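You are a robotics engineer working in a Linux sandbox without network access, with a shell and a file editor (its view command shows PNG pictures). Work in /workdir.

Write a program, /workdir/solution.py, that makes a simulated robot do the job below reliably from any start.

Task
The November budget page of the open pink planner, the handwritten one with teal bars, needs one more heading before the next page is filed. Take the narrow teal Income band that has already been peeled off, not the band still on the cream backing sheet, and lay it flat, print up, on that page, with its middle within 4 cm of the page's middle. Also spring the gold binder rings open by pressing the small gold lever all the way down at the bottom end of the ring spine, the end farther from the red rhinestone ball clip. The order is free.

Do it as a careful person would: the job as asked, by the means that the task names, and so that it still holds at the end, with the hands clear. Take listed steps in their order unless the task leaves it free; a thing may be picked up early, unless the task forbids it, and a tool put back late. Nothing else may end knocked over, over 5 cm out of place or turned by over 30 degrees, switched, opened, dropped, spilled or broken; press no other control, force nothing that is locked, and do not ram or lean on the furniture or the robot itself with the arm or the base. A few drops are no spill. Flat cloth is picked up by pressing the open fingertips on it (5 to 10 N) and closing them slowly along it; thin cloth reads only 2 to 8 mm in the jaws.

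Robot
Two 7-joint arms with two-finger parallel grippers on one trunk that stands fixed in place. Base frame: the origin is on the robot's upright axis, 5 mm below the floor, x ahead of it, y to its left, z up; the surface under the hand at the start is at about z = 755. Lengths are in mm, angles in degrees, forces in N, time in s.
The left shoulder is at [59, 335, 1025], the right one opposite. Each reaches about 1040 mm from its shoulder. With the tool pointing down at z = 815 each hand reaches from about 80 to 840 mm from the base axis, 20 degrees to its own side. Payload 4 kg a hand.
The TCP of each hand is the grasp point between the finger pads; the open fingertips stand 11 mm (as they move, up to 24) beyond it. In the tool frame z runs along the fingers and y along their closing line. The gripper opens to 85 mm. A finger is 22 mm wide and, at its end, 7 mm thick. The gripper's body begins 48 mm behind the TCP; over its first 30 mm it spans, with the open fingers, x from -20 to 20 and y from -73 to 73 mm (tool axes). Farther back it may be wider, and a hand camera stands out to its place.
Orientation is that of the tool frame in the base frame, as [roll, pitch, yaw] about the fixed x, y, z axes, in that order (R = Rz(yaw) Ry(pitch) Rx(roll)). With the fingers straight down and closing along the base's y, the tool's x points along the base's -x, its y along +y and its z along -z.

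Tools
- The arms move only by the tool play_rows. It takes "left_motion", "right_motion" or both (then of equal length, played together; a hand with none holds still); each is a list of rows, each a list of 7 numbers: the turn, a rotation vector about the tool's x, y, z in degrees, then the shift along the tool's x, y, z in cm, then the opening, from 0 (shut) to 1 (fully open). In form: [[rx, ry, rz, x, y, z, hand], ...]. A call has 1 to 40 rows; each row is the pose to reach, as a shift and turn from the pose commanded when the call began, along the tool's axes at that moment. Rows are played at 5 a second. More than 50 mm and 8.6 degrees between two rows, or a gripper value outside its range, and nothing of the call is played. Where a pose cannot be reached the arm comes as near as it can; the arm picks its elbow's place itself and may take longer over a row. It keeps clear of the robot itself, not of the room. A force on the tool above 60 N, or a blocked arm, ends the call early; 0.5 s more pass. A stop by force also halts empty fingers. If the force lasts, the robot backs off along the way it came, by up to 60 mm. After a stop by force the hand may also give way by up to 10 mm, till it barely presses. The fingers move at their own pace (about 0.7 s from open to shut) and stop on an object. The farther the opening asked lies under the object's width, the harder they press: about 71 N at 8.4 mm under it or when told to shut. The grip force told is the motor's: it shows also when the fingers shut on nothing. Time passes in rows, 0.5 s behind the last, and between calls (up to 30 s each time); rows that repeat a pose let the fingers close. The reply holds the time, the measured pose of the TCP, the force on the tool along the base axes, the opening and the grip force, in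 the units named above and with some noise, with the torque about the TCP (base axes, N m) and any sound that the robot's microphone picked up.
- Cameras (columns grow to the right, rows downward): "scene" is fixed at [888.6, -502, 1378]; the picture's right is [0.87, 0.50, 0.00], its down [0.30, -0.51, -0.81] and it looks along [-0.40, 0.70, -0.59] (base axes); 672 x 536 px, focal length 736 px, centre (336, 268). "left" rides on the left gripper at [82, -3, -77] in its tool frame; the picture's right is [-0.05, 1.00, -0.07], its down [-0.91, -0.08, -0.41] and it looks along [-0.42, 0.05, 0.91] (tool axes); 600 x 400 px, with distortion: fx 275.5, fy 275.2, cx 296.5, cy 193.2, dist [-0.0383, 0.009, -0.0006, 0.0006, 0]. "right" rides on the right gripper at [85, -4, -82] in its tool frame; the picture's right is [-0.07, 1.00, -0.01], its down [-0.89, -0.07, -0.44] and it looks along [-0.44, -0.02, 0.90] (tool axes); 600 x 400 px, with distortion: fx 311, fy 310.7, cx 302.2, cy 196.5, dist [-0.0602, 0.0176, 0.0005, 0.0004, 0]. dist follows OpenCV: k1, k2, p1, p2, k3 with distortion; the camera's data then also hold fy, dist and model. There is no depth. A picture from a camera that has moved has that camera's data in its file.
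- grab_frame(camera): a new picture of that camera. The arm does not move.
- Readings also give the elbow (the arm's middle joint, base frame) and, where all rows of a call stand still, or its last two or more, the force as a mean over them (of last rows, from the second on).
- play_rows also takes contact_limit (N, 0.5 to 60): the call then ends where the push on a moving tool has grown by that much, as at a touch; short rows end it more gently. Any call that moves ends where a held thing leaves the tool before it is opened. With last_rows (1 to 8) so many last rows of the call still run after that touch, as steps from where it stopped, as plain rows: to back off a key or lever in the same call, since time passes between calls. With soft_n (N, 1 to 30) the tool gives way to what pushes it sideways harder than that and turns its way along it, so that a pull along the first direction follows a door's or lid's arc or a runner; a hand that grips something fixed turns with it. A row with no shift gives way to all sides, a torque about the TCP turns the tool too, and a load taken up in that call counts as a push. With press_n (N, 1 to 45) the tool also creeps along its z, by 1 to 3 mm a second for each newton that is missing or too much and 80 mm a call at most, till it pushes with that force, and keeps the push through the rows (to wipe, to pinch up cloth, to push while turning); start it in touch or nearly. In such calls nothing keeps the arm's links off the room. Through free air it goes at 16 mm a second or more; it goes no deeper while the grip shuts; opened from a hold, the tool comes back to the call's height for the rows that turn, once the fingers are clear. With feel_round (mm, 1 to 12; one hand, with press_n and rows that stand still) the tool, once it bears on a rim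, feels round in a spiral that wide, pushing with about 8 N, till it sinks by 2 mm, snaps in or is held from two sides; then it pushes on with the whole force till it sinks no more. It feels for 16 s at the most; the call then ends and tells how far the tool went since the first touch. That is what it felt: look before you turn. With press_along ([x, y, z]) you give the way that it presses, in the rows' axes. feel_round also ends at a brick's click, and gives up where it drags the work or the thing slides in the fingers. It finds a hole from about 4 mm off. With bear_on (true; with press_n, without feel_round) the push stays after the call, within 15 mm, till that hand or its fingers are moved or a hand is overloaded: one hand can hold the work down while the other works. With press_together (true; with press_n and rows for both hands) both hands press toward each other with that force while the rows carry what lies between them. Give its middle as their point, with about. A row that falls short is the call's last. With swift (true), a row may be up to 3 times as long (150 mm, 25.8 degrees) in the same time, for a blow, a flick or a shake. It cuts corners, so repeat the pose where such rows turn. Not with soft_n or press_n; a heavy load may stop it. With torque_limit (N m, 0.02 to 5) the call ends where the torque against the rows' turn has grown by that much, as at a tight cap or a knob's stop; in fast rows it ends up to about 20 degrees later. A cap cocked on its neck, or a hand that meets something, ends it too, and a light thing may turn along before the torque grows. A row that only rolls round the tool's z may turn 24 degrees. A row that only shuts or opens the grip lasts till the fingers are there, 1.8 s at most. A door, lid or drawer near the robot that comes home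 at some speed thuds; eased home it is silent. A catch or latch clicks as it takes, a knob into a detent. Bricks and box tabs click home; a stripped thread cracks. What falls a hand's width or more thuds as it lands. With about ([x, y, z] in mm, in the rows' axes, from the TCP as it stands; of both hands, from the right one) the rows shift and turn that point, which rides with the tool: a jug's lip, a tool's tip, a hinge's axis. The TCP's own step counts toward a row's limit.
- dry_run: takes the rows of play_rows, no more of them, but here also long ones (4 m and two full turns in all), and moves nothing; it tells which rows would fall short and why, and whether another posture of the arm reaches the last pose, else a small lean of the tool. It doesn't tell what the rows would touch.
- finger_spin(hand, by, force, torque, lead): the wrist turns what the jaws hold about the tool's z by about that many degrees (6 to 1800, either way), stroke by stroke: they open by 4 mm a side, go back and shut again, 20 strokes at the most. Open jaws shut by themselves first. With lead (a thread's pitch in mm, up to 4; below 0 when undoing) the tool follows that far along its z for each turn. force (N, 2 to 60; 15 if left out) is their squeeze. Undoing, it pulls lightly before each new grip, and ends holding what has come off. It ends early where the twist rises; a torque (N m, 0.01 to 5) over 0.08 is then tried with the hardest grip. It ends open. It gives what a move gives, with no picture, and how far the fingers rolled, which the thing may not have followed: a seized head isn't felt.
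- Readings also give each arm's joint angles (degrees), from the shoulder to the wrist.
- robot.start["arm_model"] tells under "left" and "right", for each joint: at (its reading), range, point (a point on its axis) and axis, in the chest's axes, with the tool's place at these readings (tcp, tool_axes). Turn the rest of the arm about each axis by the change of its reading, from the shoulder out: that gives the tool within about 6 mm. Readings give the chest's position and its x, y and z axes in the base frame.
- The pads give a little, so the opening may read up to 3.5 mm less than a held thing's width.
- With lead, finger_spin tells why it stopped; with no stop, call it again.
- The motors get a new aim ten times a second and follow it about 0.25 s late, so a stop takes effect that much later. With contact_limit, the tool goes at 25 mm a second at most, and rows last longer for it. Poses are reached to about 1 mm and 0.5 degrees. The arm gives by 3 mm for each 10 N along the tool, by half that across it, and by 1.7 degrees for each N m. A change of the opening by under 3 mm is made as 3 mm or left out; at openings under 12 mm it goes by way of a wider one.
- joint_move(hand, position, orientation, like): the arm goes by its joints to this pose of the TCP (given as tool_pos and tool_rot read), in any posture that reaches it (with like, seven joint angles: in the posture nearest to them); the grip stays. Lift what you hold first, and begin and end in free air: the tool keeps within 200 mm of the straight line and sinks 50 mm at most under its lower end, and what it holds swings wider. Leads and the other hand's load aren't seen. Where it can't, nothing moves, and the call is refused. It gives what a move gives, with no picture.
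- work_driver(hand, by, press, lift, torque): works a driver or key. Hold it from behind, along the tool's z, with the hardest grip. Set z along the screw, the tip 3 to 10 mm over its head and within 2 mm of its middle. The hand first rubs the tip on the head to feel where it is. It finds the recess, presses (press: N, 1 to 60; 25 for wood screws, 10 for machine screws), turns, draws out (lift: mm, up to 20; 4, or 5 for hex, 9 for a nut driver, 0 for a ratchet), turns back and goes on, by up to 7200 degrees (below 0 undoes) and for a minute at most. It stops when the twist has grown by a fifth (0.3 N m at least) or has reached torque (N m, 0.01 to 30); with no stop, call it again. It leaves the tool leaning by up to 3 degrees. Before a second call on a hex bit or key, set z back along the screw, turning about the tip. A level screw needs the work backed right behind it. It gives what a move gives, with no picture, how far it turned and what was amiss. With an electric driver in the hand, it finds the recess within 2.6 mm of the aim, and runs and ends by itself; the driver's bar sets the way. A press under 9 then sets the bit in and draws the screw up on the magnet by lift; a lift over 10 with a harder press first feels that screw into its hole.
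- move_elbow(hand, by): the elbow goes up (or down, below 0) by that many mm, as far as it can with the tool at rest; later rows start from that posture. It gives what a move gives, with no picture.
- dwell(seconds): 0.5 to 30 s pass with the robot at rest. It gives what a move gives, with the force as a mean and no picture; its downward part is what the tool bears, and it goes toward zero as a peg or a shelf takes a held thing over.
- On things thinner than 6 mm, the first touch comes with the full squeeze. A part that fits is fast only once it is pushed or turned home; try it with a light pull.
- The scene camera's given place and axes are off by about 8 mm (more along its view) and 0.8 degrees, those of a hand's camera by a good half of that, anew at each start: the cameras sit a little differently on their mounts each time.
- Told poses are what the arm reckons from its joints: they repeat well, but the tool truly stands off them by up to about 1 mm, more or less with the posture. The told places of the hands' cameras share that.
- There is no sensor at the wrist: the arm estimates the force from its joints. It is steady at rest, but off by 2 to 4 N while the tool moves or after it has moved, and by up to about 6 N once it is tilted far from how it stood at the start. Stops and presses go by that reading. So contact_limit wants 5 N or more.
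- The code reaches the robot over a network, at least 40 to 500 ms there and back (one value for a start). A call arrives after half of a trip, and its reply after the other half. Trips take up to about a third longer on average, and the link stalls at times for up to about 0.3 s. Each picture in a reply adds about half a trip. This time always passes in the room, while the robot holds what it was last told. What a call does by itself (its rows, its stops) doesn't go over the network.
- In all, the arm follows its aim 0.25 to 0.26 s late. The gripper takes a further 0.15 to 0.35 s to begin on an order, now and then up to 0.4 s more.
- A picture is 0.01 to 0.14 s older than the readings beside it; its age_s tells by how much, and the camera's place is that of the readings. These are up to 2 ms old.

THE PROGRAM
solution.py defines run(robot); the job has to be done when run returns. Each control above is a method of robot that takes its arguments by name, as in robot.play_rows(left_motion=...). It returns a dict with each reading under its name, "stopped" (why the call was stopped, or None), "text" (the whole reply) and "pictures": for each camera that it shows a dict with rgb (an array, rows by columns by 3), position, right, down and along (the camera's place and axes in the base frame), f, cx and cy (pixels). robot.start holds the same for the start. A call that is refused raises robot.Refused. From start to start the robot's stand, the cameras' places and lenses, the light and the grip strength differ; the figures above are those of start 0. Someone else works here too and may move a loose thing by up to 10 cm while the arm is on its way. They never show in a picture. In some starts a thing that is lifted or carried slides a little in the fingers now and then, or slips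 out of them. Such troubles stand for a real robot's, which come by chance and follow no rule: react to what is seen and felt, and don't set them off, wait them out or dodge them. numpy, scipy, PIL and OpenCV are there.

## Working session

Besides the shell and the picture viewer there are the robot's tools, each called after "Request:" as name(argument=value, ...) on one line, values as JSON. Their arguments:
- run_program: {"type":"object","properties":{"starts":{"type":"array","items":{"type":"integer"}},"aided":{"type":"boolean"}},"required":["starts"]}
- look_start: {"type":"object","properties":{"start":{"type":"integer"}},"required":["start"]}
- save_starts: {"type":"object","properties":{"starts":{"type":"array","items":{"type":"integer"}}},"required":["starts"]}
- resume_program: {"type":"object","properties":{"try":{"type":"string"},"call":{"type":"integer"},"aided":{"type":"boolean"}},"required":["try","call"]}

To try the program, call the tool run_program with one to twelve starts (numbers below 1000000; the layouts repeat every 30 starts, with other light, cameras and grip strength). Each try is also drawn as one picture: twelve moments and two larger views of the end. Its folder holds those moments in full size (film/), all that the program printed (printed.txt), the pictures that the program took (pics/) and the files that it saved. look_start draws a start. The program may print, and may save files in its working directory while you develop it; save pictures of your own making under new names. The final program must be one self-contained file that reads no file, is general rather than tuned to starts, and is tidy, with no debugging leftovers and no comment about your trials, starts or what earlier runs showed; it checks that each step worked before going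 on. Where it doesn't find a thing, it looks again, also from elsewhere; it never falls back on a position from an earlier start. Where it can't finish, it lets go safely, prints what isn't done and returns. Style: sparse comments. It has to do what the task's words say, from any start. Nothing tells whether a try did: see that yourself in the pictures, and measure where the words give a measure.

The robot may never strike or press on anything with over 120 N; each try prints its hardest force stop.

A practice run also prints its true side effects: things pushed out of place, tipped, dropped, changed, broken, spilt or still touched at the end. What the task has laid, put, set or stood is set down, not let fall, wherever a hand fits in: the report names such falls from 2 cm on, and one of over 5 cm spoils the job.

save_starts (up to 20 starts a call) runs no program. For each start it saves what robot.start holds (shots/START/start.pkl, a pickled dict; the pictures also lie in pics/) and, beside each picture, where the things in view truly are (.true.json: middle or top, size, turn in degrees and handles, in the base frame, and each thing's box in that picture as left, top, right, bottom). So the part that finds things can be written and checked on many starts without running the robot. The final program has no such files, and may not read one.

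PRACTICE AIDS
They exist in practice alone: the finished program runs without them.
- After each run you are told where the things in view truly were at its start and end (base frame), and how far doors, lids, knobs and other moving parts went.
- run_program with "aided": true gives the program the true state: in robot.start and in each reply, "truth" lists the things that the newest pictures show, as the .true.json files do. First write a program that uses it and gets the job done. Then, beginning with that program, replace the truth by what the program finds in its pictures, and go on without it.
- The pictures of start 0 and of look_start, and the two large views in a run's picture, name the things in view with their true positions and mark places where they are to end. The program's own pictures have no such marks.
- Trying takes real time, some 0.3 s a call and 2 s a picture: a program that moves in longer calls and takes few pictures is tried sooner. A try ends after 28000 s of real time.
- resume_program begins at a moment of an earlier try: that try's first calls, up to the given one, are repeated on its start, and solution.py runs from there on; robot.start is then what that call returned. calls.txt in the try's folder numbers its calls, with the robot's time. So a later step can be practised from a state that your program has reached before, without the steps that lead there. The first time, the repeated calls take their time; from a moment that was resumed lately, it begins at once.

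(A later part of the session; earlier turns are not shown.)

View /workdir/dev/a.png

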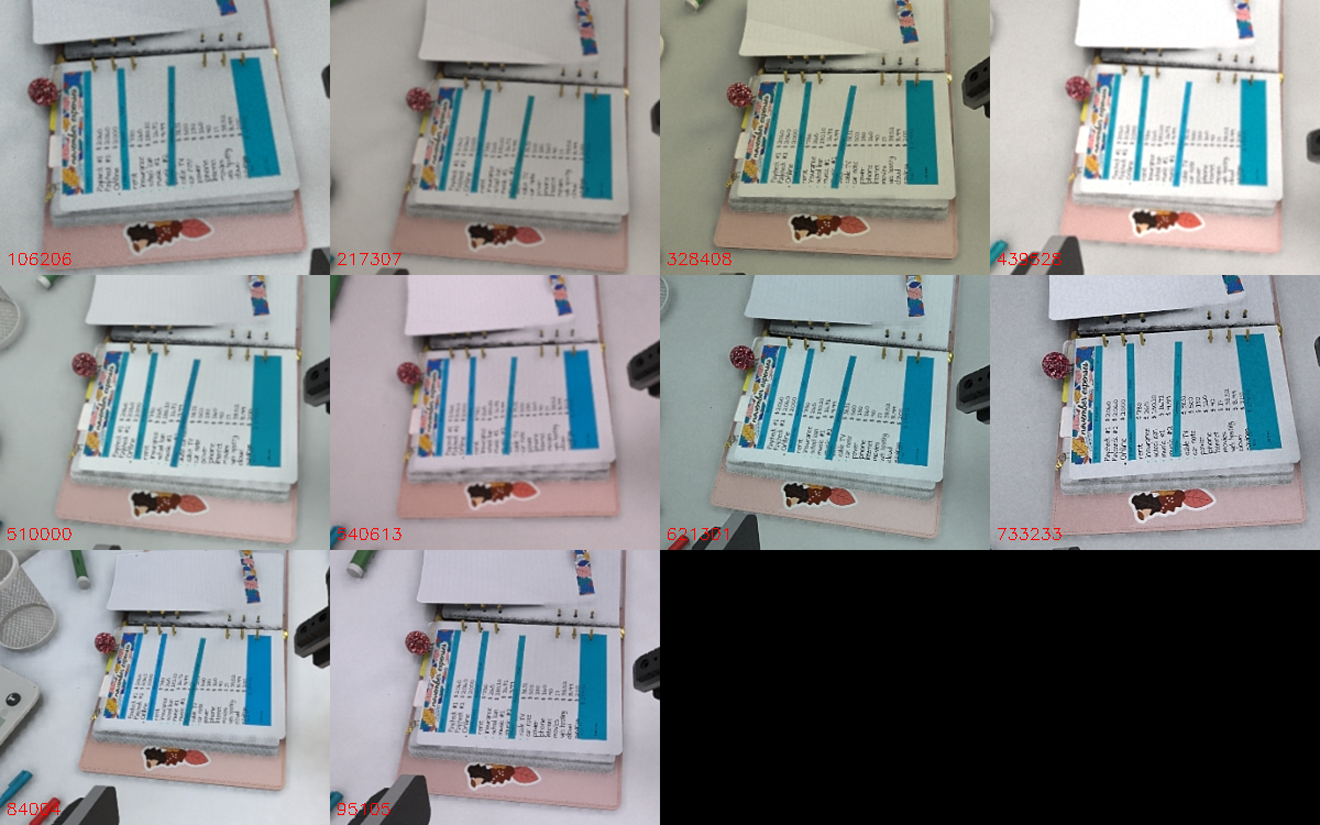

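Request:
run_program(starts=[771007,882008,993009,123011,234012,345014,456015,567019,678021,789023,891002,912020])

```text
start 771007: the program ran to its end; ended at 94 s after 58 calls; force stops 0; side effects: none; picture: runs/014_start771007/film.png
truly, at the start (base frame, mm): header band sticker middle [513.0, 48.0, 843.0], turned -96.0 degrees; november page face top [811.0, 36.0, 766.0], turned -65.0 degrees; near ring lever middle [747.0, -86.0, 762.0], turned to 0.0 degrees (shut 0.0, open 27.0); header band sticker middle [584.0, -131.0, 751.0], turned -92.0 degrees; header backing sheet middle [594.0, -132.0, 751.0], turned -92.0 degrees; mug middle [510.0, 21.0, 797.0], turned -96.0 degrees; washi tape roll middle [595.0, -326.0, 760.0], turned -68.0 degrees; washi tape roll middle [655.0, -324.0, 759.0], turned 82.0 degrees; patterned tray middle [626.0, -349.0, 757.0], turned -37.0 degrees; equals key middle [643.0, 261.0, 766.0], slid to -0.0 (shut 0.0, open 2.0); washi tape roll middle [601.0, -379.0, 760.0], turned -18.0 degrees; point key middle [640.0, 285.0, 766.0], slid to -0.0 (shut 0.0, open 2.0); plus key middle [664.0, 264.0, 766.0], slid to -0.0 (shut 0.0, open 2.0); double zero key middle [638.0, 308.0, 766.0], slid to -0.0 (shut 0.0, open 2.0); three key middle [662.0, 287.0, 766.0], slid to -0.0 (shut 0.0, open 2.0); washi tape roll middle [654.0, -377.0, 760.0], turned 32.0 degrees
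truly, at the end (base frame, mm): header band sticker middle [813.0, 33.0, 766.0], turned -68.0 degrees; november page face top [811.0, 36.0, 766.0], turned -65.0 degrees; near ring lever middle [746.0, -86.0, 758.0], turned to 27.0 degrees (shut 0.0, open 27.0); washi tape roll middle [595.0, -326.0, 760.0], turned -68.0 degrees; washi tape roll middle [601.0, -379.0, 760.0], turned -18.0 degrees; patterned tray middle [626.0, -349.0, 757.0], turned -37.0 degrees; point key middle [640.0, 285.0, 766.0], slid to -0.0 (shut 0.0, open 2.0); equals key middle [643.0, 261.0, 766.0], slid to -0.0 (shut 0.0, open 2.0); washi tape roll middle [655.0, -324.0, 759.0], turned 82.0 degrees; washi tape roll middle [654.0, -377.0, 760.0], turned 32.0 degrees; plus key middle [664.0, 264.0, 766.0], slid to -0.0 (shut 0.0, open 2.0); minus key middle [686.0, 266.0, 766.0], slid to -0.0 (shut 0.0, open 2.0); calculator middle [701.0, 303.0, 758.0], turned -84.0 degrees; times key middle [707.0, 269.0, 766.0], slid to -0.0 (shut 0.0, open 2.0); divide key middle [728.0, 271.0, 766.0], slid to -0.0 (shut 0.0, open 2.0); header band sticker middle [584.0, -131.0, 751.0], turned -92.0 degrees
truly, parts that move: near ring lever turns from 0 (shut) to 27 (open) degrees: 0 at the start, 0 to 27 on the way, 27 at the end; equals key slides from 0 (shut) to 2 (open) mm: -0 at the start, -0 to -0 on the way, -0 at the end; point key slides from 0 (shut) to 2 (open) mm: -0 at the start, -0 to -0 on the way, -0 at the end; plus key slides from 0 (shut) to 2 (open) mm: -0 at the start, -0 to -0 on the way, -0 at the end; double zero key slides from 0 (shut) to 2 (open) mm: -0 at the start, -0 to -0 on the way, -0 at the end; three key slides from 0 (shut) to 2 (open) mm: -0 at the start, -0 to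 -0 on the way, -0 at the end; november budget page turns from 0 (shut) to 180 (open) degrees: -0.4 at the start, -0.4 to -0.4 on the way, -0.4 at the end; binder rings turns from 0 (shut) to 30 (open) degrees: 0 at the start, 0 to 30 on the way, 30 at the end
Done: opening the rings
Done: laying the band on the page
Done: clearing the hands

start 882008: the program ran to its end; ended at 95 s after 58 calls; force stops 0; side effects: none; picture: runs/014_start882008/film.png
truly, at the start (base frame, mm): header band sticker middle [472.0, 120.0, 846.0], turned -83.0 degrees; november page face top [765.0, 175.0, 769.0], turned -52.0 degrees; near ring lever middle [730.0, 43.0, 764.0], turned to 0.0 degrees (shut 0.0, open 27.0); equals key middle [547.0, 368.0, 768.0], slid to -0.0 (shut 0.0, open 2.0); plus key middle [567.0, 362.0, 768.0], slid to -0.0 (shut 0.0, open 2.0); minus key middle [588.0, 355.0, 768.0], slid to -0.0 (shut 0.0, open 2.0); point key middle [553.0, 390.0, 768.0], slid to -0.0 (shut 0.0, open 2.0); times key middle [609.0, 349.0, 768.0], slid to -0.0 (shut 0.0, open 2.0); three key middle [574.0, 384.0, 768.0], slid to -0.0 (shut 0.0, open 2.0); six key middle [595.0, 378.0, 768.0], slid to -0.0 (shut 0.0, open 2.0); divide key middle [629.0, 343.0, 768.0], slid to -0.0 (shut 0.0, open 2.0); nine key middle [615.0, 372.0, 768.0], slid to -0.0 (shut 0.0, open 2.0); double zero key middle [560.0, 413.0, 768.0], slid to -0.0 (shut 0.0, open 2.0); two key middle [581.0, 407.0, 768.0], slid to -0.0 (shut 0.0, open 2.0); five key middle [601.0, 401.0, 768.0], slid to -0.0 (shut 0.0, open 2.0); percent key middle [636.0, 366.0, 768.0], slid to -0.0 (shut 0.0, open 2.0)
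truly, at the end (base frame, mm): header band sticker middle [764.0, 177.0, 769.0], turned -55.0 degrees; november page face top [765.0, 175.0, 769.0], turned -52.0 degrees; near ring lever middle [729.0, 42.0, 760.0], turned to 27.0 degrees (shut 0.0, open 27.0); equals key middle [547.0, 368.0, 768.0], slid to -0.0 (shut 0.0, open 2.0); plus key middle [567.0, 362.0, 768.0], slid to -0.0 (shut 0.0, open 2.0); point key middle [553.0, 390.0, 768.0], slid to -0.0 (shut 0.0, open 2.0); minus key middle [588.0, 355.0, 768.0], slid to -0.0 (shut 0.0, open 2.0); three key middle [574.0, 384.0, 768.0], slid to -0.0 (shut 0.0, open 2.0); six key middle [595.0, 378.0, 768.0], slid to -0.0 (shut 0.0, open 2.0); times key middle [609.0, 349.0, 768.0], slid to -0.0 (shut 0.0, open 2.0); double zero key middle [560.0, 413.0, 768.0], slid to -0.0 (shut 0.0, open 2.0); two key middle [581.0, 407.0, 768.0], slid to -0.0 (shut 0.0, open 2.0); nine key middle [615.0, 372.0, 768.0], slid to -0.0 (shut 0.0, open 2.0); five key middle [601.0, 401.0, 768.0], slid to -0.0 (shut 0.0, open 2.0); divide key middle [629.0, 343.0, 768.0], slid to -0.0 (shut 0.0, open 2.0); zero key middle [567.0, 435.0, 768.0], slid to -0.0 (shut 0.0, open 2.0)
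truly, parts that move: near ring lever turns from 0 (shut) to 27 (open) degrees: 0 at the start, 0 to 27 on the way, 27 at the end; equals key slides from 0 (shut) to 2 (open) mm: -0 at the start, -0 to -0 on the way, -0 at the end; plus key slides from 0 (shut) to 2 (open) mm: -0 at the start, -0 to -0 on the way, -0 at the end; minus key slides from 0 (shut) to 2 (open) mm: -0 at the start, -0 to -0 on the way, -0 at the end; point key slides from 0 (shut) to 2 (open) mm: -0 at the start, -0 to -0 on the way, -0 at the end; times key slides from 0 (shut) to 2 (open) mm: -0 at the start, -0 to -0 on the way, -0 at the end; three key slides from 0 (shut) to 2 (open) mm: -0 at the start, -0 to -0 on the way, -0 at the end; six key slides from 0 (shut) to 2 (open) mm: -0 at the start, -0 to -0 on the way, -0 at the end
Done: opening the rings
Done: laying the band on the page
Done: clearing the hands

start 993009: the program ran to its end; ended at 100 s after 58 calls; force stops 0; side effects: none; picture: runs/014_start993009/film.png
truly, at the start (base frame, mm): header band sticker middle [420.0, 78.0, 834.0], turned -90.0 degrees; november page face top [718.0, 97.0, 762.0], turned -59.0 degrees; near ring lever middle [666.0, -31.0, 757.0], turned to 0.0 degrees (shut 0.0, open 27.0); minus key middle [513.0, 371.0, 761.0], slid to -0.0 (shut 0.0, open 2.0); times key middle [533.0, 365.0, 761.0], slid to -0.0 (shut 0.0, open 2.0); plus key middle [492.0, 377.0, 761.0], slid to -0.0 (shut 0.0, open 2.0); divide key middle [554.0, 359.0, 761.0], slid to -0.0 (shut 0.0, open 2.0); equals key middle [471.0, 383.0, 761.0], slid to -0.0 (shut 0.0, open 2.0); six key middle [519.0, 394.0, 761.0], slid to -0.0 (shut 0.0, open 2.0); nine key middle [540.0,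 388.0, 761.0], slid to -0.0 (shut 0.0, open 2.0); three key middle [499.0, 400.0, 761.0], slid to -0.0 (shut 0.0, open 2.0); percent key middle [561.0, 382.0, 761.0], slid to -0.0 (shut 0.0, open 2.0); point key middle [478.0, 406.0, 761.0], slid to -0.0 (shut 0.0, open 2.0); mug middle [420.0, 50.0, 790.0], turned -90.0 degrees; calculator middle [541.0, 400.0, 753.0], turned -106.0 degrees; five key middle [526.0, 416.0, 761.0], slid to -0.0 (shut 0.0, open 2.0)
truly, at the end (base frame, mm): header band sticker middle [717.0, 97.0, 762.0], turned -63.0 degrees; november page face top [718.0, 97.0, 762.0], turned -59.0 degrees; near ring lever middle [665.0, -31.0, 753.0], turned to 27.0 degrees (shut 0.0, open 27.0); times key middle [533.0, 365.0, 761.0], slid to -0.0 (shut 0.0, open 2.0); minus key middle [513.0, 371.0, 761.0], slid to -0.0 (shut 0.0, open 2.0); divide key middle [554.0, 359.0, 761.0], slid to -0.0 (shut 0.0, open 2.0); plus key middle [492.0, 377.0, 761.0], slid to -0.0 (shut 0.0, open 2.0); nine key middle [540.0, 388.0, 761.0], slid to -0.0 (shut 0.0, open 2.0); six key middle [519.0, 394.0, 761.0], slid to -0.0 (shut 0.0, open 2.0); percent key middle [561.0, 382.0, 761.0], slid to -0.0 (shut 0.0, open 2.0); equals key middle [471.0, 383.0, 761.0], slid to -0.0 (shut 0.0, open 2.0); three key middle [499.0, 400.0, 761.0], slid to -0.0 (shut 0.0, open 2.0); washi tape roll middle [581.0, -338.0, 755.0], turned -50.0 degrees; five key middle [526.0, 416.0, 761.0], slid to -0.0 (shut 0.0, open 2.0); point key middle [478.0, 406.0, 761.0], slid to -0.0 (shut 0.0, open 2.0); two key middle [505.0, 422.0, 761.0], slid to -0.0 (shut 0.0, open 2.0)
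truly, parts that move: near ring lever turns from 0 (shut) to 27 (open) degrees: 0 at the start, 0 to 27 on the way, 27 at the end; minus key slides from 0 (shut) to 2 (open) mm: -0 at the start, -0 to -0 on the way, -0 at the end; times key slides from 0 (shut) to 2 (open) mm: -0 at the start, -0 to -0 on the way, -0 at the end; plus key slides from 0 (shut) to 2 (open) mm: -0 at the start, -0 to -0 on the way, -0 at the end; divide key slides from 0 (shut) to 2 (open) mm: -0 at the start, -0 to -0 on the way, -0 at the end; equals key slides from 0 (shut) to 2 (open) mm: -0 at the start, -0 to -0 on the way, -0 at the end; six key slides from 0 (shut) to 2 (open) mm: -0 at the start, -0 to -0 on the way, -0 at the end; nine key slides from 0 (shut) to 2 (open) mm: -0 at the start, -0 to -0 on the way, -0 at the end
Done: opening the rings
Done: laying the band on the page
Done: clearing the hands

start 123011: the program ran to its end; ended at 102 s after 58 calls; force stops 0; side effects: none; picture: runs/014_start123011/film.png
truly, at the start (base frame, mm): header band sticker middle [466.0, 75.0, 847.0], turned -94.0 degrees; november page face top [764.0, 74.0, 774.0], turned -63.0 degrees; near ring lever middle [704.0, -50.0, 770.0], turned to 0.0 degrees (shut 0.0, open 27.0); mug middle [464.0, 48.0, 803.0], turned -94.0 degrees; header band sticker middle [543.0, -101.0, 760.0], turned -90.0 degrees; header backing sheet middle [553.0, -101.0, 759.0], turned -90.0 degrees; equals key middle [552.0, 332.0, 774.0], slid to -0.0 (shut 0.0, open 2.0); point key middle [545.0, 354.0, 774.0], slid to -0.0 (shut 0.0, open 2.0); washi tape roll middle [601.0, -272.0, 769.0], turned -82.0 degrees; plus key middle [572.0, 338.0, 774.0], slid to -0.0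 (shut 0.0, open 2.0); double zero key middle [538.0, 377.0, 774.0], slid to -0.0 (shut 0.0, open 2.0); three key middle [565.0, 360.0, 774.0], slid to -0.0 (shut 0.0, open 2.0); minus key middle [593.0, 344.0, 774.0], slid to -0.0 (shut 0.0, open 2.0); washi tape roll middle [595.0, -323.0, 768.0], turned -32.0 degrees; two key middle [559.0, 383.0, 774.0], slid to -0.0 (shut 0.0, open 2.0); zero key middle [531.0, 399.0, 774.0], slid to -0.0 (shut 0.0, open 2.0)
truly, at the end (base frame, mm): header band sticker middle [765.0, 76.0, 775.0], turned -66.0 degrees; november page face top [764.0, 74.0, 774.0], turned -63.0 degrees; near ring lever middle [703.0, -50.0, 766.0], turned to 27.0 degrees (shut 0.0, open 27.0); equals key middle [552.0, 332.0, 774.0], slid to -0.0 (shut 0.0, open 2.0); point key middle [545.0, 354.0, 774.0], slid to -0.0 (shut 0.0, open 2.0); double zero key middle [538.0, 377.0, 774.0], slid to -0.0 (shut 0.0, open 2.0); plus key middle [572.0, 338.0, 774.0], slid to -0.0 (shut 0.0, open 2.0); three key middle [565.0, 360.0, 774.0], slid to -0.0 (shut 0.0, open 2.0); zero key middle [531.0, 399.0, 774.0], slid to -0.0 (shut 0.0, open 2.0); washi tape roll middle [595.0, -323.0, 768.0], turned -32.0 degrees; calculator middle [601.0, 383.0, 766.0], turned -73.0 degrees; washi tape roll middle [601.0, -272.0, 769.0], turned -82.0 degrees; patterned tray middle [625.0, -301.0, 766.0], turned -51.0 degrees; washi tape roll middle [645.0, -333.0, 768.0], turned 18.0 degrees; washi tape roll middle [659.0, -284.0, 768.0], turned 68.0 degrees; header band sticker middle [543.0, -101.0, 760.0], turned -90.0 degrees
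truly, parts that move: near ring lever turns from 0 (shut) to 27 (open) degrees: 0 at the start, 0 to 27 on the way, 27 at the end; equals key slides from 0 (shut) to 2 (open) mm: -0 at the start, -0 to -0 on the way, -0 at the end; point key slides from 0 (shut) to 2 (open) mm: -0 at the start, -0 to -0 on the way, -0 at the end; plus key slides from 0 (shut) to 2 (open) mm: -0 at the start, -0 to -0 on the way, -0 at the end; double zero key slides from 0 (shut) to 2 (open) mm: -0 at the start, -0 to -0 on the way, -0 at the end; three key slides from 0 (shut) to 2 (open) mm: -0 at the start, -0 to -0 on the way, -0 at the end; minus key slides from 0 (shut) to 2 (open) mm: -0 at the start, -0 to -0 on the way, -0 at the end; two key slides from 0 (shut) to 2 (open) mm: -0 at the start, -0 to -0 on the way, -0 at the end
Done: opening the rings
Done: laying the band on the page
Done: clearing the hands

start 234012: the program ran to its end; ended at 99 s after 58 calls; force stops 0; side effects: none; picture: runs/014_start234012/film.png
truly, at the start (base frame, mm): header band sticker middle [483.0, -37.0, 844.0], turned -96.0 degrees; november page face top [782.0, -45.0, 771.0], turned -65.0 degrees; near ring lever middle [719.0, -167.0, 767.0], turned to 0.0 degrees (shut 0.0, open 27.0); mug middle [481.0, -64.0, 800.0], turned -96.0 degrees; header band sticker middle [556.0, -214.0, 756.0], turned -92.0 degrees; header backing sheet middle [566.0, -215.0, 756.0], turned -92.0 degrees; divide key middle [618.0, 201.0, 771.0], slid to -0.0 (shut 0.0, open 2.0); times key middle [608.0, 220.0, 771.0], slid to -0.0 (shut 0.0, open 2.0); minus key middle [598.0, 239.0, 771.0], slid to -0.0 (shut 0.0, open 2.0); plus key middle [589.0, 258.0, 771.0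], slid to -0.0 (shut 0.0, open 2.0); percent key middle [639.0, 211.0, 771.0], slid to -0.0 (shut 0.0, open 2.0); equals key middle [579.0, 277.0, 771.0], slid to -0.0 (shut 0.0, open 2.0); nine key middle [629.0, 230.0, 771.0], slid to -0.0 (shut 0.0, open 2.0); six key middle [619.0, 250.0, 771.0], slid to -0.0 (shut 0.0, open 2.0); three key middle [609.0, 269.0, 771.0], slid to -0.0 (shut 0.0, open 2.0); point key middle [600.0, 288.0, 771.0], slid to -0.0 (shut 0.0, open 2.0)
truly, at the end (base frame, mm): header band sticker middle [783.0, -45.0, 771.0], turned -67.0 degrees; november page face top [782.0, -45.0, 771.0], turned -65.0 degrees; near ring lever middle [718.0, -167.0, 763.0], turned to 27.0 degrees (shut 0.0, open 27.0); equals key middle [579.0, 277.0, 771.0], slid to -0.0 (shut 0.0, open 2.0); point key middle [600.0, 288.0, 771.0], slid to -0.0 (shut 0.0, open 2.0); plus key middle [589.0, 258.0, 771.0], slid to -0.0 (shut 0.0, open 2.0); double zero key middle [621.0, 299.0, 771.0], slid to -0.0 (shut 0.0, open 2.0); three key middle [609.0, 269.0, 771.0], slid to -0.0 (shut 0.0, open 2.0); minus key middle [598.0, 239.0, 771.0], slid to -0.0 (shut 0.0, open 2.0); two key middle [630.0, 279.0, 771.0], slid to -0.0 (shut 0.0, open 2.0); zero key middle [642.0, 309.0, 771.0], slid to -0.0 (shut 0.0, open 2.0); six key middle [619.0, 250.0, 771.0], slid to -0.0 (shut 0.0, open 2.0); one key middle [651.0, 290.0, 771.0], slid to -0.0 (shut 0.0, open 2.0); five key middle [640.0, 260.0, 771.0], slid to -0.0 (shut 0.0, open 2.0); times key middle [608.0, 220.0, 771.0], slid to -0.0 (shut 0.0, open 2.0); header band sticker middle [556.0, -214.0, 756.0], turned -92.0 degrees
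truly, parts that move: near ring lever turns from 0 (shut) to 27 (open) degrees: 0 at the start, 0 to 27 on the way, 27 at the end; divide key slides from 0 (shut) to 2 (open) mm: -0 at the start, -0 to -0 on the way, -0 at the end; times key slides from 0 (shut) to 2 (open) mm: -0 at the start, -0 to -0 on the way, -0 at the end; minus key slides from 0 (shut) to 2 (open) mm: -0 at the start, -0 to -0 on the way, -0 at the end; plus key slides from 0 (shut) to 2 (open) mm: -0 at the start, -0 to -0 on the way, -0 at the end; percent key slides from 0 (shut) to 2 (open) mm: -0 at the start, -0 to -0 on the way, -0 at the end; equals key slides from 0 (shut) to 2 (open) mm: -0 at the start, -0 to -0 on the way, -0 at the end; nine key slides from 0 (shut) to 2 (open) mm: -0 at the start, -0 to -0 on the way, -0 at the end
Done: opening the rings
Done: laying the band on the page
Done: clearing the hands

start 345014: the program ran to its end; ended at 101 s after 58 calls; force stops 0; side effects: none; picture: runs/014_start345014/film.png
truly, at the start (base frame, mm): header band sticker middle [455.0, 50.0, 836.0], turned -93.0 degrees; november page face top [754.0, 55.0, 762.0], turned -62.0 degrees; near ring lever middle [697.0, -69.0, 758.0], turned to 0.0 degrees (shut 0.0, open 27.0); equals key middle [531.0, 285.0, 762.0], slid to -0.0 (shut 0.0, open 2.0); header band sticker middle [537.0, -124.0, 747.0], turned -89.0 degrees; header backing sheet middle [547.0, -124.0, 747.0], turned -89.0 degrees; plus key middle [552.0, 281.0, 762.0], slid to -0.0 (shut 0.0, open 2.0); point key middle [536.0, 308.0, 762.0], slid to -0.0 (shut 0.0, open 2.0); three key middle [557.0, 304.0, 762.0], slid to -0.0 (shut 0.0, open 2.0); minus key middle [574.0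, 276.0, 762.0], slid to -0.0 (shut 0.0, open 2.0); double zero key middle [541.0, 331.0, 762.0], slid to -0.0 (shut 0.0, open 2.0); six key middle [578.0, 299.0, 762.0], slid to -0.0 (shut 0.0, open 2.0); two key middle [562.0, 327.0, 762.0], slid to -0.0 (shut 0.0, open 2.0); times key middle [595.0, 272.0, 762.0], slid to -0.0 (shut 0.0, open 2.0); zero key middle [545.0, 354.0, 762.0], slid to -0.0 (shut 0.0, open 2.0); five key middle [583.0, 322.0, 762.0], slid to -0.0 (shut 0.0, open 2.0)
truly, at the end (base frame, mm): header band sticker middle [748.0, 55.0, 762.0], turned -58.0 degrees; november page face top [754.0, 55.0, 762.0], turned -62.0 degrees; near ring lever middle [696.0, -69.0, 754.0], turned to 27.0 degrees (shut 0.0, open 27.0); double zero key middle [541.0, 331.0, 762.0], slid to -0.0 (shut 0.0, open 2.0); point key middle [536.0, 308.0, 762.0], slid to -0.0 (shut 0.0, open 2.0); zero key middle [545.0, 354.0, 762.0], slid to -0.0 (shut 0.0, open 2.0); two key middle [562.0, 327.0, 762.0], slid to -0.0 (shut 0.0, open 2.0); three key middle [557.0, 304.0, 762.0], slid to -0.0 (shut 0.0, open 2.0); equals key middle [531.0, 285.0, 762.0], slid to -0.0 (shut 0.0, open 2.0); plus key middle [552.0, 281.0, 762.0], slid to -0.0 (shut 0.0, open 2.0); five key middle [583.0, 322.0, 762.0], slid to -0.0 (shut 0.0, open 2.0); six key middle [578.0, 299.0, 762.0], slid to -0.0 (shut 0.0, open 2.0); minus key middle [574.0, 276.0, 762.0], slid to -0.0 (shut 0.0, open 2.0); nine key middle [599.0, 295.0, 762.0], slid to -0.0 (shut 0.0, open 2.0); washi tape roll middle [554.0, -383.0, 756.0], turned -62.0 degrees; washi tape roll middle [585.0, -341.0, 756.0], turned -112.0 degrees
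truly, parts that move: near ring lever turns from 0 (shut) to 27 (open) degrees: 0 at the start, 0 to 27 on the way, 27 at the end; equals key slides from 0 (shut) to 2 (open) mm: -0 at the start, -0 to -0 on the way, -0 at the end; plus key slides from 0 (shut) to 2 (open) mm: -0 at the start, -0 to -0 on the way, -0 at the end; point key slides from 0 (shut) to 2 (open) mm: -0 at the start, -0 to -0 on the way, -0 at the end; three key slides from 0 (shut) to 2 (open) mm: -0 at the start, -0 to -0 on the way, -0 at the end; minus key slides from 0 (shut) to 2 (open) mm: -0 at the start, -0 to -0 on the way, -0 at the end; double zero key slides from 0 (shut) to 2 (open) mm: -0 at the start, -0 to -0 on the way, -0 at the end; six key slides from 0 (shut) to 2 (open) mm: -0 at the start, -0 to -0 on the way, -0 at the end
Done: opening the rings
Done: laying the band on the page
Done: clearing the hands

start 456015: the program ran to its end; ended at 98 s after 58 calls; force stops 0; side effects: none; picture: runs/014_start456015/film.png
truly, at the start (base frame, mm): header band sticker middle [489.0, 50.0, 854.0], turned -106.0 degrees; november page face top [785.0, 31.0, 770.0], turned -66.0 degrees; near ring lever middle [719.0, -89.0, 766.0], turned to 0.0 degrees (shut 0.0, open 27.0); mug middle [483.0, 18.0, 804.0], turned -97.0 degrees; equals key middle [641.0, 334.0, 770.0], slid to -0.0 (shut 0.0, open 2.0); plus key middle [660.0, 325.0, 770.0], slid to -0.0 (shut 0.0, open 2.0); point key middle [651.0, 355.0, 770.0], slid to -0.0 (shut 0.0, open 2.0); minus key middle [679.0, 315.0, 770.0], slid to -0.0 (shut 0.0, open 2.0); three key middle [670.0, 346.0, 770.0], slid to -0.0 (shut 0.0, open 2.0); times key middle [698.0, 306.0, 770.0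], slid to -0.0 (shut 0.0, open 2.0); six key middle [690.0, 336.0, 770.0], slid to -0.0 (shut 0.0, open 2.0); divide key middle [718.0, 296.0, 770.0], slid to -0.0 (shut 0.0, open 2.0); nine key middle [709.0, 327.0, 770.0], slid to -0.0 (shut 0.0, open 2.0); five key middle [700.0, 357.0, 770.0], slid to -0.0 (shut 0.0, open 2.0); percent key middle [728.0, 317.0, 770.0], slid to -0.0 (shut 0.0, open 2.0); calculator middle [712.0, 338.0, 762.0], turned -117.0 degrees
truly, at the end (base frame, mm): header band sticker middle [785.0, 32.0, 771.0], turned -68.0 degrees; november page face top [785.0, 31.0, 770.0], turned -66.0 degrees; near ring lever middle [719.0, -89.0, 762.0], turned to 27.0 degrees (shut 0.0, open 27.0); washi tape roll middle [577.0, -331.0, 764.0], turned -99.0 degrees; washi tape roll middle [587.0, -382.0, 764.0], turned -49.0 degrees; patterned tray middle [610.0, -351.0, 762.0], turned -118.0 degrees; washi tape roll middle [628.0, -316.0, 764.0], turned -149.0 degrees; washi tape roll middle [640.0, -376.0, 765.0], turned 1.0 degrees; calculator middle [712.0, 338.0, 762.0], turned -117.0 degrees; header backing sheet middle [537.0, -141.0, 755.0], turned -102.0 degrees; header band sticker middle [527.0, -138.0, 756.0], turned -102.0 degrees; mug middle [483.0, 18.0, 804.0], turned -97.0 degrees; bill stub middle [525.0, -630.0, 756.0], turned -73.0 degrees; oak leaf sticker middle [755.0, 125.0, 759.0], turned -66.0 degrees; leaf strip second bend middle [811.0, -160.0, 776.0], turned to -15.6 degrees (shut -100.0, open 150.0); leaf strip first bend middle [801.0, -146.0, 774.0], turned to 15.0 degrees (shut -100.0, open 150.0)
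truly, parts that move: near ring lever turns from 0 (shut) to 27 (open) degrees: 0 at the start, 0 to 27 on the way, 27 at the end; equals key slides from 0 (shut) to 2 (open) mm: -0 at the start, -0 to -0 on the way, -0 at the end; plus key slides from 0 (shut) to 2 (open) mm: -0 at the start, -0 to -0 on the way, -0 at the end; point key slides from 0 (shut) to 2 (open) mm: -0 at the start, -0 to -0 on the way, -0 at the end; minus key slides from 0 (shut) to 2 (open) mm: -0 at the start, -0 to -0 on the way, -0 at the end; three key slides from 0 (shut) to 2 (open) mm: -0 at the start, -0 to -0 on the way, -0 at the end; times key slides from 0 (shut) to 2 (open) mm: -0 at the start, -0 to -0 on the way, -0 at the end; six key slides from 0 (shut) to 2 (open) mm: -0 at the start, -0 to -0 on the way, -0 at the end
Done: opening the rings
Done: laying the band on the page
Done: clearing the hands

start 567019: the program ran to its end; ended at 94 s after 58 calls; force stops 0; side effects: none; picture: runs/014_start567019/film.png
truly, at the start (base frame, mm): header band sticker middle [509.0, 41.0, 851.0], turned -85.0 degrees; november page face top [803.0, 89.0, 775.0], turned -54.0 degrees; near ring lever middle [765.0, -43.0, 771.0], turned to 0.0 degrees (shut 0.0, open 27.0); double zero key middle [550.0, 296.0, 774.0], slid to -0.0 (shut 0.0, open 2.0); zero key middle [539.0, 317.0, 774.0], slid to -0.0 (shut 0.0, open 2.0); point key middle [561.0, 275.0, 774.0], slid to -0.0 (shut 0.0, open 2.0); equals key middle [571.0, 254.0, 774.0], slid to -0.0 (shut 0.0, open 2.0); two key middle [569.0, 306.0, 774.0], slid to -0.0 (shut 0.0, open 2.0); one key middle [559.0, 327.0, 774.0], slid to -0.0 (shut 0.0, open 2.0); three key middle [580.0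, 285.0, 774.0], slid to -0.0 (shut 0.0, open 2.0); plus key middle [590.0, 264.0, 774.0], slid to -0.0 (shut 0.0, open 2.0); five key middle [588.0, 316.0, 774.0], slid to -0.0 (shut 0.0, open 2.0); four key middle [578.0, 337.0, 774.0], slid to -0.0 (shut 0.0, open 2.0); six key middle [599.0, 295.0, 774.0], slid to -0.0 (shut 0.0, open 2.0); minus key middle [610.0, 274.0, 774.0], slid to -0.0 (shut 0.0, open 2.0); eight key middle [608.0, 325.0, 774.0], slid to -0.0 (shut 0.0, open 2.0)
truly, at the end (base frame, mm): header band sticker middle [806.0, 89.0, 775.0], turned -56.0 degrees; november page face top [803.0, 89.0, 775.0], turned -54.0 degrees; near ring lever middle [764.0, -43.0, 766.0], turned to 27.0 degrees (shut 0.0, open 27.0); zero key middle [539.0, 317.0, 774.0], slid to -0.0 (shut 0.0, open 2.0); one key middle [559.0, 327.0, 774.0], slid to -0.0 (shut 0.0, open 2.0); double zero key middle [550.0, 296.0, 774.0], slid to -0.0 (shut 0.0, open 2.0); two key middle [569.0, 306.0, 774.0], slid to -0.0 (shut 0.0, open 2.0); four key middle [578.0, 337.0, 774.0], slid to -0.0 (shut 0.0, open 2.0); point key middle [561.0, 275.0, 774.0], slid to -0.0 (shut 0.0, open 2.0); five key middle [588.0, 316.0, 774.0], slid to -0.0 (shut 0.0, open 2.0); three key middle [580.0, 285.0, 774.0], slid to -0.0 (shut 0.0, open 2.0); seven key middle [597.0, 346.0, 774.0], slid to -0.0 (shut 0.0, open 2.0); six key middle [599.0, 295.0, 774.0], slid to -0.0 (shut 0.0, open 2.0); eight key middle [608.0, 325.0, 774.0], slid to -0.0 (shut 0.0, open 2.0); equals key middle [571.0, 254.0, 774.0], slid to -0.0 (shut 0.0, open 2.0); plus key middle [590.0, 264.0, 774.0], slid to -0.0 (shut 0.0, open 2.0)
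truly, parts that move: near ring lever turns from 0 (shut) to 27 (open) degrees: 0 at the start, 0 to 27 on the way, 27 at the end; double zero key slides from 0 (shut) to 2 (open) mm: -0 at the start, -0 to -0 on the way, -0 at the end; zero key slides from 0 (shut) to 2 (open) mm: -0 at the start, -0 to -0 on the way, -0 at the end; point key slides from 0 (shut) to 2 (open) mm: -0 at the start, -0 to -0 on the way, -0 at the end; equals key slides from 0 (shut) to 2 (open) mm: -0 at the start, -0 to -0 on the way, -0 at the end; two key slides from 0 (shut) to 2 (open) mm: -0 at the start, -0 to -0 on the way, -0 at the end; one key slides from 0 (shut) to 2 (open) mm: -0 at the start, -0 to -0 on the way, -0 at the end; three key slides from 0 (shut) to 2 (open) mm: -0 at the start, -0 to -0 on the way, -0 at the end
Done: opening the rings
Done: laying the band on the page
Done: clearing the hands

start 678021: the program ran to its end; ended at 165 s after 97 calls; force stops 0; side effects: header band was dropped, not set down; picture: runs/014_start678021/film.png
truly, at the start (base frame, mm): header band sticker middle [533.0, 23.0, 844.0], turned -85.0 degrees; november page face top [828.0, 69.0, 770.0], turned -54.0 degrees; near ring lever middle [789.0, -63.0, 766.0], turned to 0.0 degrees (shut 0.0, open 27.0); zero key middle [602.0, 267.0, 769.0], slid to -0.0 (shut 0.0, open 2.0); double zero key middle [619.0, 250.0, 769.0], slid to -0.0 (shut 0.0, open 2.0); one key middle [618.0, 282.0, 769.0], slid to -0.0 (shut 0.0, open 2.0); point key middle [635.0, 233.0, 769.0], slid to -0.0 (shut 0.0, open 2.0); two key middle [634.0, 265.0, 769.0], slid to -0.0 (shut 0.0, open 2.0); equals key middle [651.0, 216.0, 769.0], slid to -0.0 (shut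 0.0, open 2.0); four key middle [633.0, 297.0, 769.0], slid to -0.0 (shut 0.0, open 2.0); three key middle [650.0, 248.0, 769.0], slid to -0.0 (shut 0.0, open 2.0); five key middle [650.0, 280.0, 769.0], slid to -0.0 (shut 0.0, open 2.0); plus key middle [667.0, 231.0, 769.0], slid to -0.0 (shut 0.0, open 2.0); six key middle [666.0, 263.0, 769.0], slid to -0.0 (shut 0.0, open 2.0); seven key middle [649.0, 312.0, 769.0], slid to -0.0 (shut 0.0, open 2.0); eight key middle [665.0, 295.0, 769.0], slid to -0.0 (shut 0.0, open 2.0)
truly, at the end (base frame, mm): header band sticker middle [768.0, 40.0, 770.0], turned -44.0 degrees; november page face top [828.0, 69.0, 770.0], turned -54.0 degrees; near ring lever middle [788.0, -63.0, 761.0], turned to 27.0 degrees (shut 0.0, open 27.0); zero key middle [602.0, 267.0, 769.0], slid to -0.0 (shut 0.0, open 2.0); one key middle [618.0, 282.0, 769.0], slid to -0.0 (shut 0.0, open 2.0); four key middle [633.0, 297.0, 769.0], slid to -0.0 (shut 0.0, open 2.0); double zero key middle [619.0, 250.0, 769.0], slid to -0.0 (shut 0.0, open 2.0); seven key middle [649.0, 312.0, 769.0], slid to -0.0 (shut 0.0, open 2.0); two key middle [634.0, 265.0, 769.0], slid to -0.0 (shut 0.0, open 2.0); five key middle [650.0, 280.0, 769.0], slid to -0.0 (shut 0.0, open 2.0); clear key middle [665.0, 327.0, 769.0], slid to -0.0 (shut 0.0, open 2.0); eight key middle [665.0, 295.0, 769.0], slid to -0.0 (shut 0.0, open 2.0); point key middle [635.0, 233.0, 769.0], slid to -0.0 (shut 0.0, open 2.0); three key middle [650.0, 248.0, 769.0], slid to -0.0 (shut 0.0, open 2.0); six key middle [666.0, 263.0, 769.0], slid to -0.0 (shut 0.0, open 2.0); off key middle [681.0, 310.0, 769.0], slid to -0.0 (shut 0.0, open 2.0)
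truly, parts that move: near ring lever turns from 0 (shut) to 27 (open) degrees: 0 at the start, 0 to 27 on the way, 27 at the end; zero key slides from 0 (shut) to 2 (open) mm: -0 at the start, -0 to -0 on the way, -0 at the end; double zero key slides from 0 (shut) to 2 (open) mm: -0 at the start, -0 to -0 on the way, -0 at the end; one key slides from 0 (shut) to 2 (open) mm: -0 at the start, -0 to -0 on the way, -0 at the end; point key slides from 0 (shut) to 2 (open) mm: -0 at the start, -0 to -0 on the way, -0 at the end; two key slides from 0 (shut) to 2 (open) mm: -0 at the start, -0 to -0 on the way, -0 at the end; equals key slides from 0 (shut) to 2 (open) mm: -0 at the start, -0 to -0 on the way, -0 at the end; four key slides from 0 (shut) to 2 (open) mm: -0 at the start, -0 to -0 on the way, -0 at the end
Done: opening the rings
Not done: laying the band on the page (the peeled band was not found)
Done: clearing the hands

start 789023: the program ran to its end; ended at 101 s after 58 calls; force stops 0; side effects: none; picture: runs/014_start789023/film.png
truly, at the start (base frame, mm): header band sticker middle [514.0, -19.0, 859.0], turned -108.0 degrees; november page face top [784.0, -46.0, 772.0], turned -66.0 degrees; near ring lever middle [719.0, -166.0, 768.0], turned to 0.0 degrees (shut 0.0, open 27.0); header band sticker middle [546.0, -209.0, 758.0], turned -104.0 degrees; header backing sheet middle [556.0, -212.0, 757.0], turned -104.0 degrees; point key middle [594.0, 202.0, 772.0], slid to -0.0 (shut 0.0, open 2.0); equals key middle [594.0, 178.0, 772.0], slid to -0.0 (shut 0.0, open 2.0); double zero key middle [594.0, 225.0, 772.0], slid to -0.0 (shut 0.0, open 2.0); mug middle [482.0, -61.0, 808.0], turned -97.0 degrees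; zero key middle [594.0, 249.0, 772.0], slid to -0.0 (shut 0.0, open 2.0); three key middle [616.0, 202.0, 772.0], slid to -0.0 (shut 0.0, open 2.0); plus key middle [616.0, 178.0, 772.0], slid to -0.0 (shut 0.0, open 2.0); two key middle [616.0, 225.0, 772.0], slid to -0.0 (shut 0.0, open 2.0); one key middle [616.0, 249.0, 772.0], slid to -0.0 (shut 0.0, open 2.0); six key middle [637.0, 202.0, 772.0], slid to -0.0 (shut 0.0, open 2.0); minus key middle [637.0, 178.0, 772.0], slid to -0.0 (shut 0.0, open 2.0)
truly, at the end (base frame, mm): header band sticker middle [785.0, -46.0, 773.0], turned -68.0 degrees; november page face top [784.0, -46.0, 772.0], turned -66.0 degrees; near ring lever middle [718.0, -167.0, 764.0], turned to 27.0 degrees (shut 0.0, open 27.0); washi tape roll middle [590.0, -395.0, 767.0], turned -82.0 degrees; zero key middle [594.0, 249.0, 772.0], slid to -0.0 (shut 0.0, open 2.0); one key middle [616.0, 249.0, 772.0], slid to -0.0 (shut 0.0, open 2.0); double zero key middle [594.0, 225.0, 772.0], slid to -0.0 (shut 0.0, open 2.0); washi tape roll middle [584.0, -445.0, 766.0], turned -32.0 degrees; two key middle [616.0, 225.0, 772.0], slid to -0.0 (shut 0.0, open 2.0); four key middle [637.0, 249.0, 772.0], slid to -0.0 (shut 0.0, open 2.0); patterned tray middle [614.0, -423.0, 763.0], turned -51.0 degrees; point key middle [594.0, 202.0, 772.0], slid to -0.0 (shut 0.0, open 2.0); header band sticker middle [546.0, -209.0, 758.0], turned -104.0 degrees; header backing sheet middle [556.0, -212.0, 757.0], turned -104.0 degrees; washi tape roll middle [647.0, -406.0, 766.0], turned 68.0 degrees; five key middle [637.0, 225.0, 772.0], slid to -0.0 (shut 0.0, open 2.0)
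truly, parts that move: near ring lever turns from 0 (shut) to 27 (open) degrees: 0 at the start, 0 to 27 on the way, 27 at the end; point key slides from 0 (shut) to 2 (open) mm: -0 at the start, -0 to -0 on the way, -0 at the end; equals key slides from 0 (shut) to 2 (open) mm: -0 at the start, -0 to -0 on the way, -0 at the end; double zero key slides from 0 (shut) to 2 (open) mm: -0 at the start, -0 to -0 on the way, -0 at the end; zero key slides from 0 (shut) to 2 (open) mm: -0 at the start, -0 to -0 on the way, -0 at the end; three key slides from 0 (shut) to 2 (open) mm: -0 at the start, -0 to -0 on the way, -0 at the end; plus key slides from 0 (shut) to 2 (open) mm: -0 at the start, -0 to -0 on the way, -0 at the end; two key slides from 0 (shut) to 2 (open) mm: -0 at the start, -0 to -0 on the way, -0 at the end
Done: opening the rings
Done: laying the band on the page
Done: clearing the hands

start 891002: the program ran to its end; ended at 94 s after 58 calls; force stops 0; side effects: none; picture: runs/014_start891002/film.png
truly, at the start (base frame, mm): header band sticker middle [388.0, 19.0, 854.0], turned -74.0 degrees; november page face top [712.0, 47.0, 767.0], turned -60.0 degrees; near ring lever middle [659.0, -80.0, 762.0], turned to 0.0 degrees (shut 0.0, open 27.0); equals key middle [554.0, 270.0, 766.0], slid to -0.0 (shut 0.0, open 2.0); plus key middle [575.0, 268.0, 766.0], slid to -0.0 (shut 0.0, open 2.0); minus key middle [596.0, 265.0, 766.0], slid to -0.0 (shut 0.0, open 2.0); point key middle [557.0, 294.0, 766.0], slid to -0.0 (shut 0.0, open 2.0); three key middle [578.0, 291.0, 766.0], slid to -0.0 (shut 0.0, open 2.0); times key middle [618.0, 262.0, 766.0], slid to -0.0 (shut 0.0, open 2.0); six key middle [599.0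, 288.0, 766.0], slid to -0.0 (shut 0.0, open 2.0); double zero key middle [560.0, 317.0, 766.0], slid to -0.0 (shut 0.0, open 2.0); two key middle [581.0, 314.0, 766.0], slid to -0.0 (shut 0.0, open 2.0); divide key middle [639.0, 260.0, 766.0], slid to -0.0 (shut 0.0, open 2.0); nine key middle [621.0, 286.0, 766.0], slid to -0.0 (shut 0.0, open 2.0); mug middle [413.0, 4.0, 802.0], turned -91.0 degrees; five key middle [602.0, 312.0, 766.0], slid to -0.0 (shut 0.0, open 2.0)
truly, at the end (base frame, mm): header band sticker middle [713.0, 50.0, 767.0], turned -63.0 degrees; november page face top [712.0, 47.0, 767.0], turned -60.0 degrees; near ring lever middle [658.0, -80.0, 758.0], turned to 27.0 degrees (shut 0.0, open 27.0); point key middle [557.0, 294.0, 766.0], slid to -0.0 (shut 0.0, open 2.0); equals key middle [554.0, 270.0, 766.0], slid to -0.0 (shut 0.0, open 2.0); three key middle [578.0, 291.0, 766.0], slid to -0.0 (shut 0.0, open 2.0); washi tape roll middle [554.0, -340.0, 760.0], turned -62.0 degrees; plus key middle [575.0, 268.0, 766.0], slid to -0.0 (shut 0.0, open 2.0); six key middle [599.0, 288.0, 766.0], slid to -0.0 (shut 0.0, open 2.0); minus key middle [596.0, 265.0, 766.0], slid to -0.0 (shut 0.0, open 2.0); washi tape roll middle [567.0, -396.0, 760.0], turned -12.0 degrees; patterned tray middle [591.0, -361.0, 758.0], turned -31.0 degrees; eight key middle [624.0, 309.0, 766.0], slid to -0.0 (shut 0.0, open 2.0); nine key middle [621.0, 286.0, 766.0], slid to -0.0 (shut 0.0, open 2.0); washi tape roll middle [619.0, -330.0, 760.0], turned 88.0 degrees; times key middle [618.0, 262.0, 766.0], slid to -0.0 (shut 0.0, open 2.0)
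truly, parts that move: near ring lever turns from 0 (shut) to 27 (open) degrees: 0 at the start, 0 to 27 on the way, 27 at the end; equals key slides from 0 (shut) to 2 (open) mm: -0 at the start, -0 to -0 on the way, -0 at the end; plus key slides from 0 (shut) to 2 (open) mm: -0 at the start, -0 to -0 on the way, -0 at the end; minus key slides from 0 (shut) to 2 (open) mm: -0 at the start, -0 to -0 on the way, -0 at the end; point key slides from 0 (shut) to 2 (open) mm: -0 at the start, -0 to -0 on the way, -0 at the end; three key slides from 0 (shut) to 2 (open) mm: -0 at the start, -0 to -0 on the way, -0 at the end; times key slides from 0 (shut) to 2 (open) mm: -0 at the start, -0 to -0 on the way, -0 at the end; six key slides from 0 (shut) to 2 (open) mm: -0 at the start, -0 to -0 on the way, -0 at the end
Done: opening the rings
Done: laying the band on the page
Done: clearing the hands

start 912020: the program ran to its end; ended at 109 s after 58 calls; force stops 0; side effects: none; picture: runs/014_start912020/film.png
truly, at the start (base frame, mm): header band sticker middle [522.0, 55.0, 839.0], turned -96.0 degrees; november page face top [799.0, 82.0, 762.0], turned -57.0 degrees; near ring lever middle [753.0, -47.0, 757.0], turned to 0.0 degrees (shut 0.0, open 27.0); plus key middle [551.0, 364.0, 761.0], slid to -0.0 (shut 0.0, open 2.0); equals key middle [531.0, 372.0, 761.0], slid to -0.0 (shut 0.0, open 2.0); minus key middle [571.0, 356.0, 761.0], slid to -0.0 (shut 0.0, open 2.0); times key middle [591.0, 349.0, 761.0], slid to -0.0 (shut 0.0, open 2.0); header band sticker middle [593.0, -123.0, 747.0], turned -92.0 degrees; header backing sheet middle [603.0, -125.0, 746.0], turned -92.0 degrees; divide key middle [611.0,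 341.0, 761.0], slid to -0.0 (shut 0.0, open 2.0); three key middle [559.0, 386.0, 761.0], slid to -0.0 (shut 0.0, open 2.0); point key middle [539.0, 394.0, 761.0], slid to -0.0 (shut 0.0, open 2.0); six key middle [579.0, 378.0, 761.0], slid to -0.0 (shut 0.0, open 2.0); mug middle [504.0, 22.0, 793.0], turned -88.0 degrees; nine key middle [599.0, 371.0, 761.0], slid to -0.0 (shut 0.0, open 2.0); percent key middle [619.0, 363.0, 761.0], slid to -0.0 (shut 0.0, open 2.0)
truly, at the end (base frame, mm): header band sticker middle [798.0, 83.0, 762.0], turned -60.0 degrees; november page face top [799.0, 82.0, 762.0], turned -57.0 degrees; near ring lever middle [752.0, -48.0, 753.0], turned to 27.0 degrees (shut 0.0, open 27.0); equals key middle [531.0, 372.0, 761.0], slid to -0.0 (shut 0.0, open 2.0); plus key middle [551.0, 364.0, 761.0], slid to -0.0 (shut 0.0, open 2.0); minus key middle [571.0, 356.0, 761.0], slid to -0.0 (shut 0.0, open 2.0); point key middle [539.0, 394.0, 761.0], slid to -0.0 (shut 0.0, open 2.0); three key middle [559.0, 386.0, 761.0], slid to -0.0 (shut 0.0, open 2.0); times key middle [591.0, 349.0, 761.0], slid to -0.0 (shut 0.0, open 2.0); six key middle [579.0, 378.0, 761.0], slid to -0.0 (shut 0.0, open 2.0); nine key middle [599.0, 371.0, 761.0], slid to -0.0 (shut 0.0, open 2.0); double zero key middle [547.0, 416.0, 761.0], slid to -0.0 (shut 0.0, open 2.0); divide key middle [611.0, 341.0, 761.0], slid to -0.0 (shut 0.0, open 2.0); two key middle [568.0, 408.0, 761.0], slid to -0.0 (shut 0.0, open 2.0); five key middle [588.0, 400.0, 761.0], slid to -0.0 (shut 0.0, open 2.0); percent key middle [619.0, 363.0, 761.0], slid to -0.0 (shut 0.0, open 2.0)
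truly, parts that move: near ring lever turns from 0 (shut) to 27 (open) degrees: 0 at the start, 0 to 27 on the way, 27 at the end; plus key slides from 0 (shut) to 2 (open) mm: -0 at the start, -0 to -0 on the way, -0 at the end; equals key slides from 0 (shut) to 2 (open) mm: -0 at the start, -0 to -0 on the way, -0 at the end; minus key slides from 0 (shut) to 2 (open) mm: -0 at the start, -0 to -0 on the way, -0 at the end; times key slides from 0 (shut) to 2 (open) mm: -0 at the start, -0 to -0 on the way, -0 at the end; divide key slides from 0 (shut) to 2 (open) mm: -0 at the start, -0 to -0 on the way, -0 at the end; three key slides from 0 (shut) to 2 (open) mm: -0 at the start, -0 to -0 on the way, -0 at the end; point key slides from 0 (shut) to 2 (open) mm: -0 at the start, -0 to -0 on the way, -0 at the end
Done: opening the rings
Done: laying the band on the page
Done: clearing the hands
```

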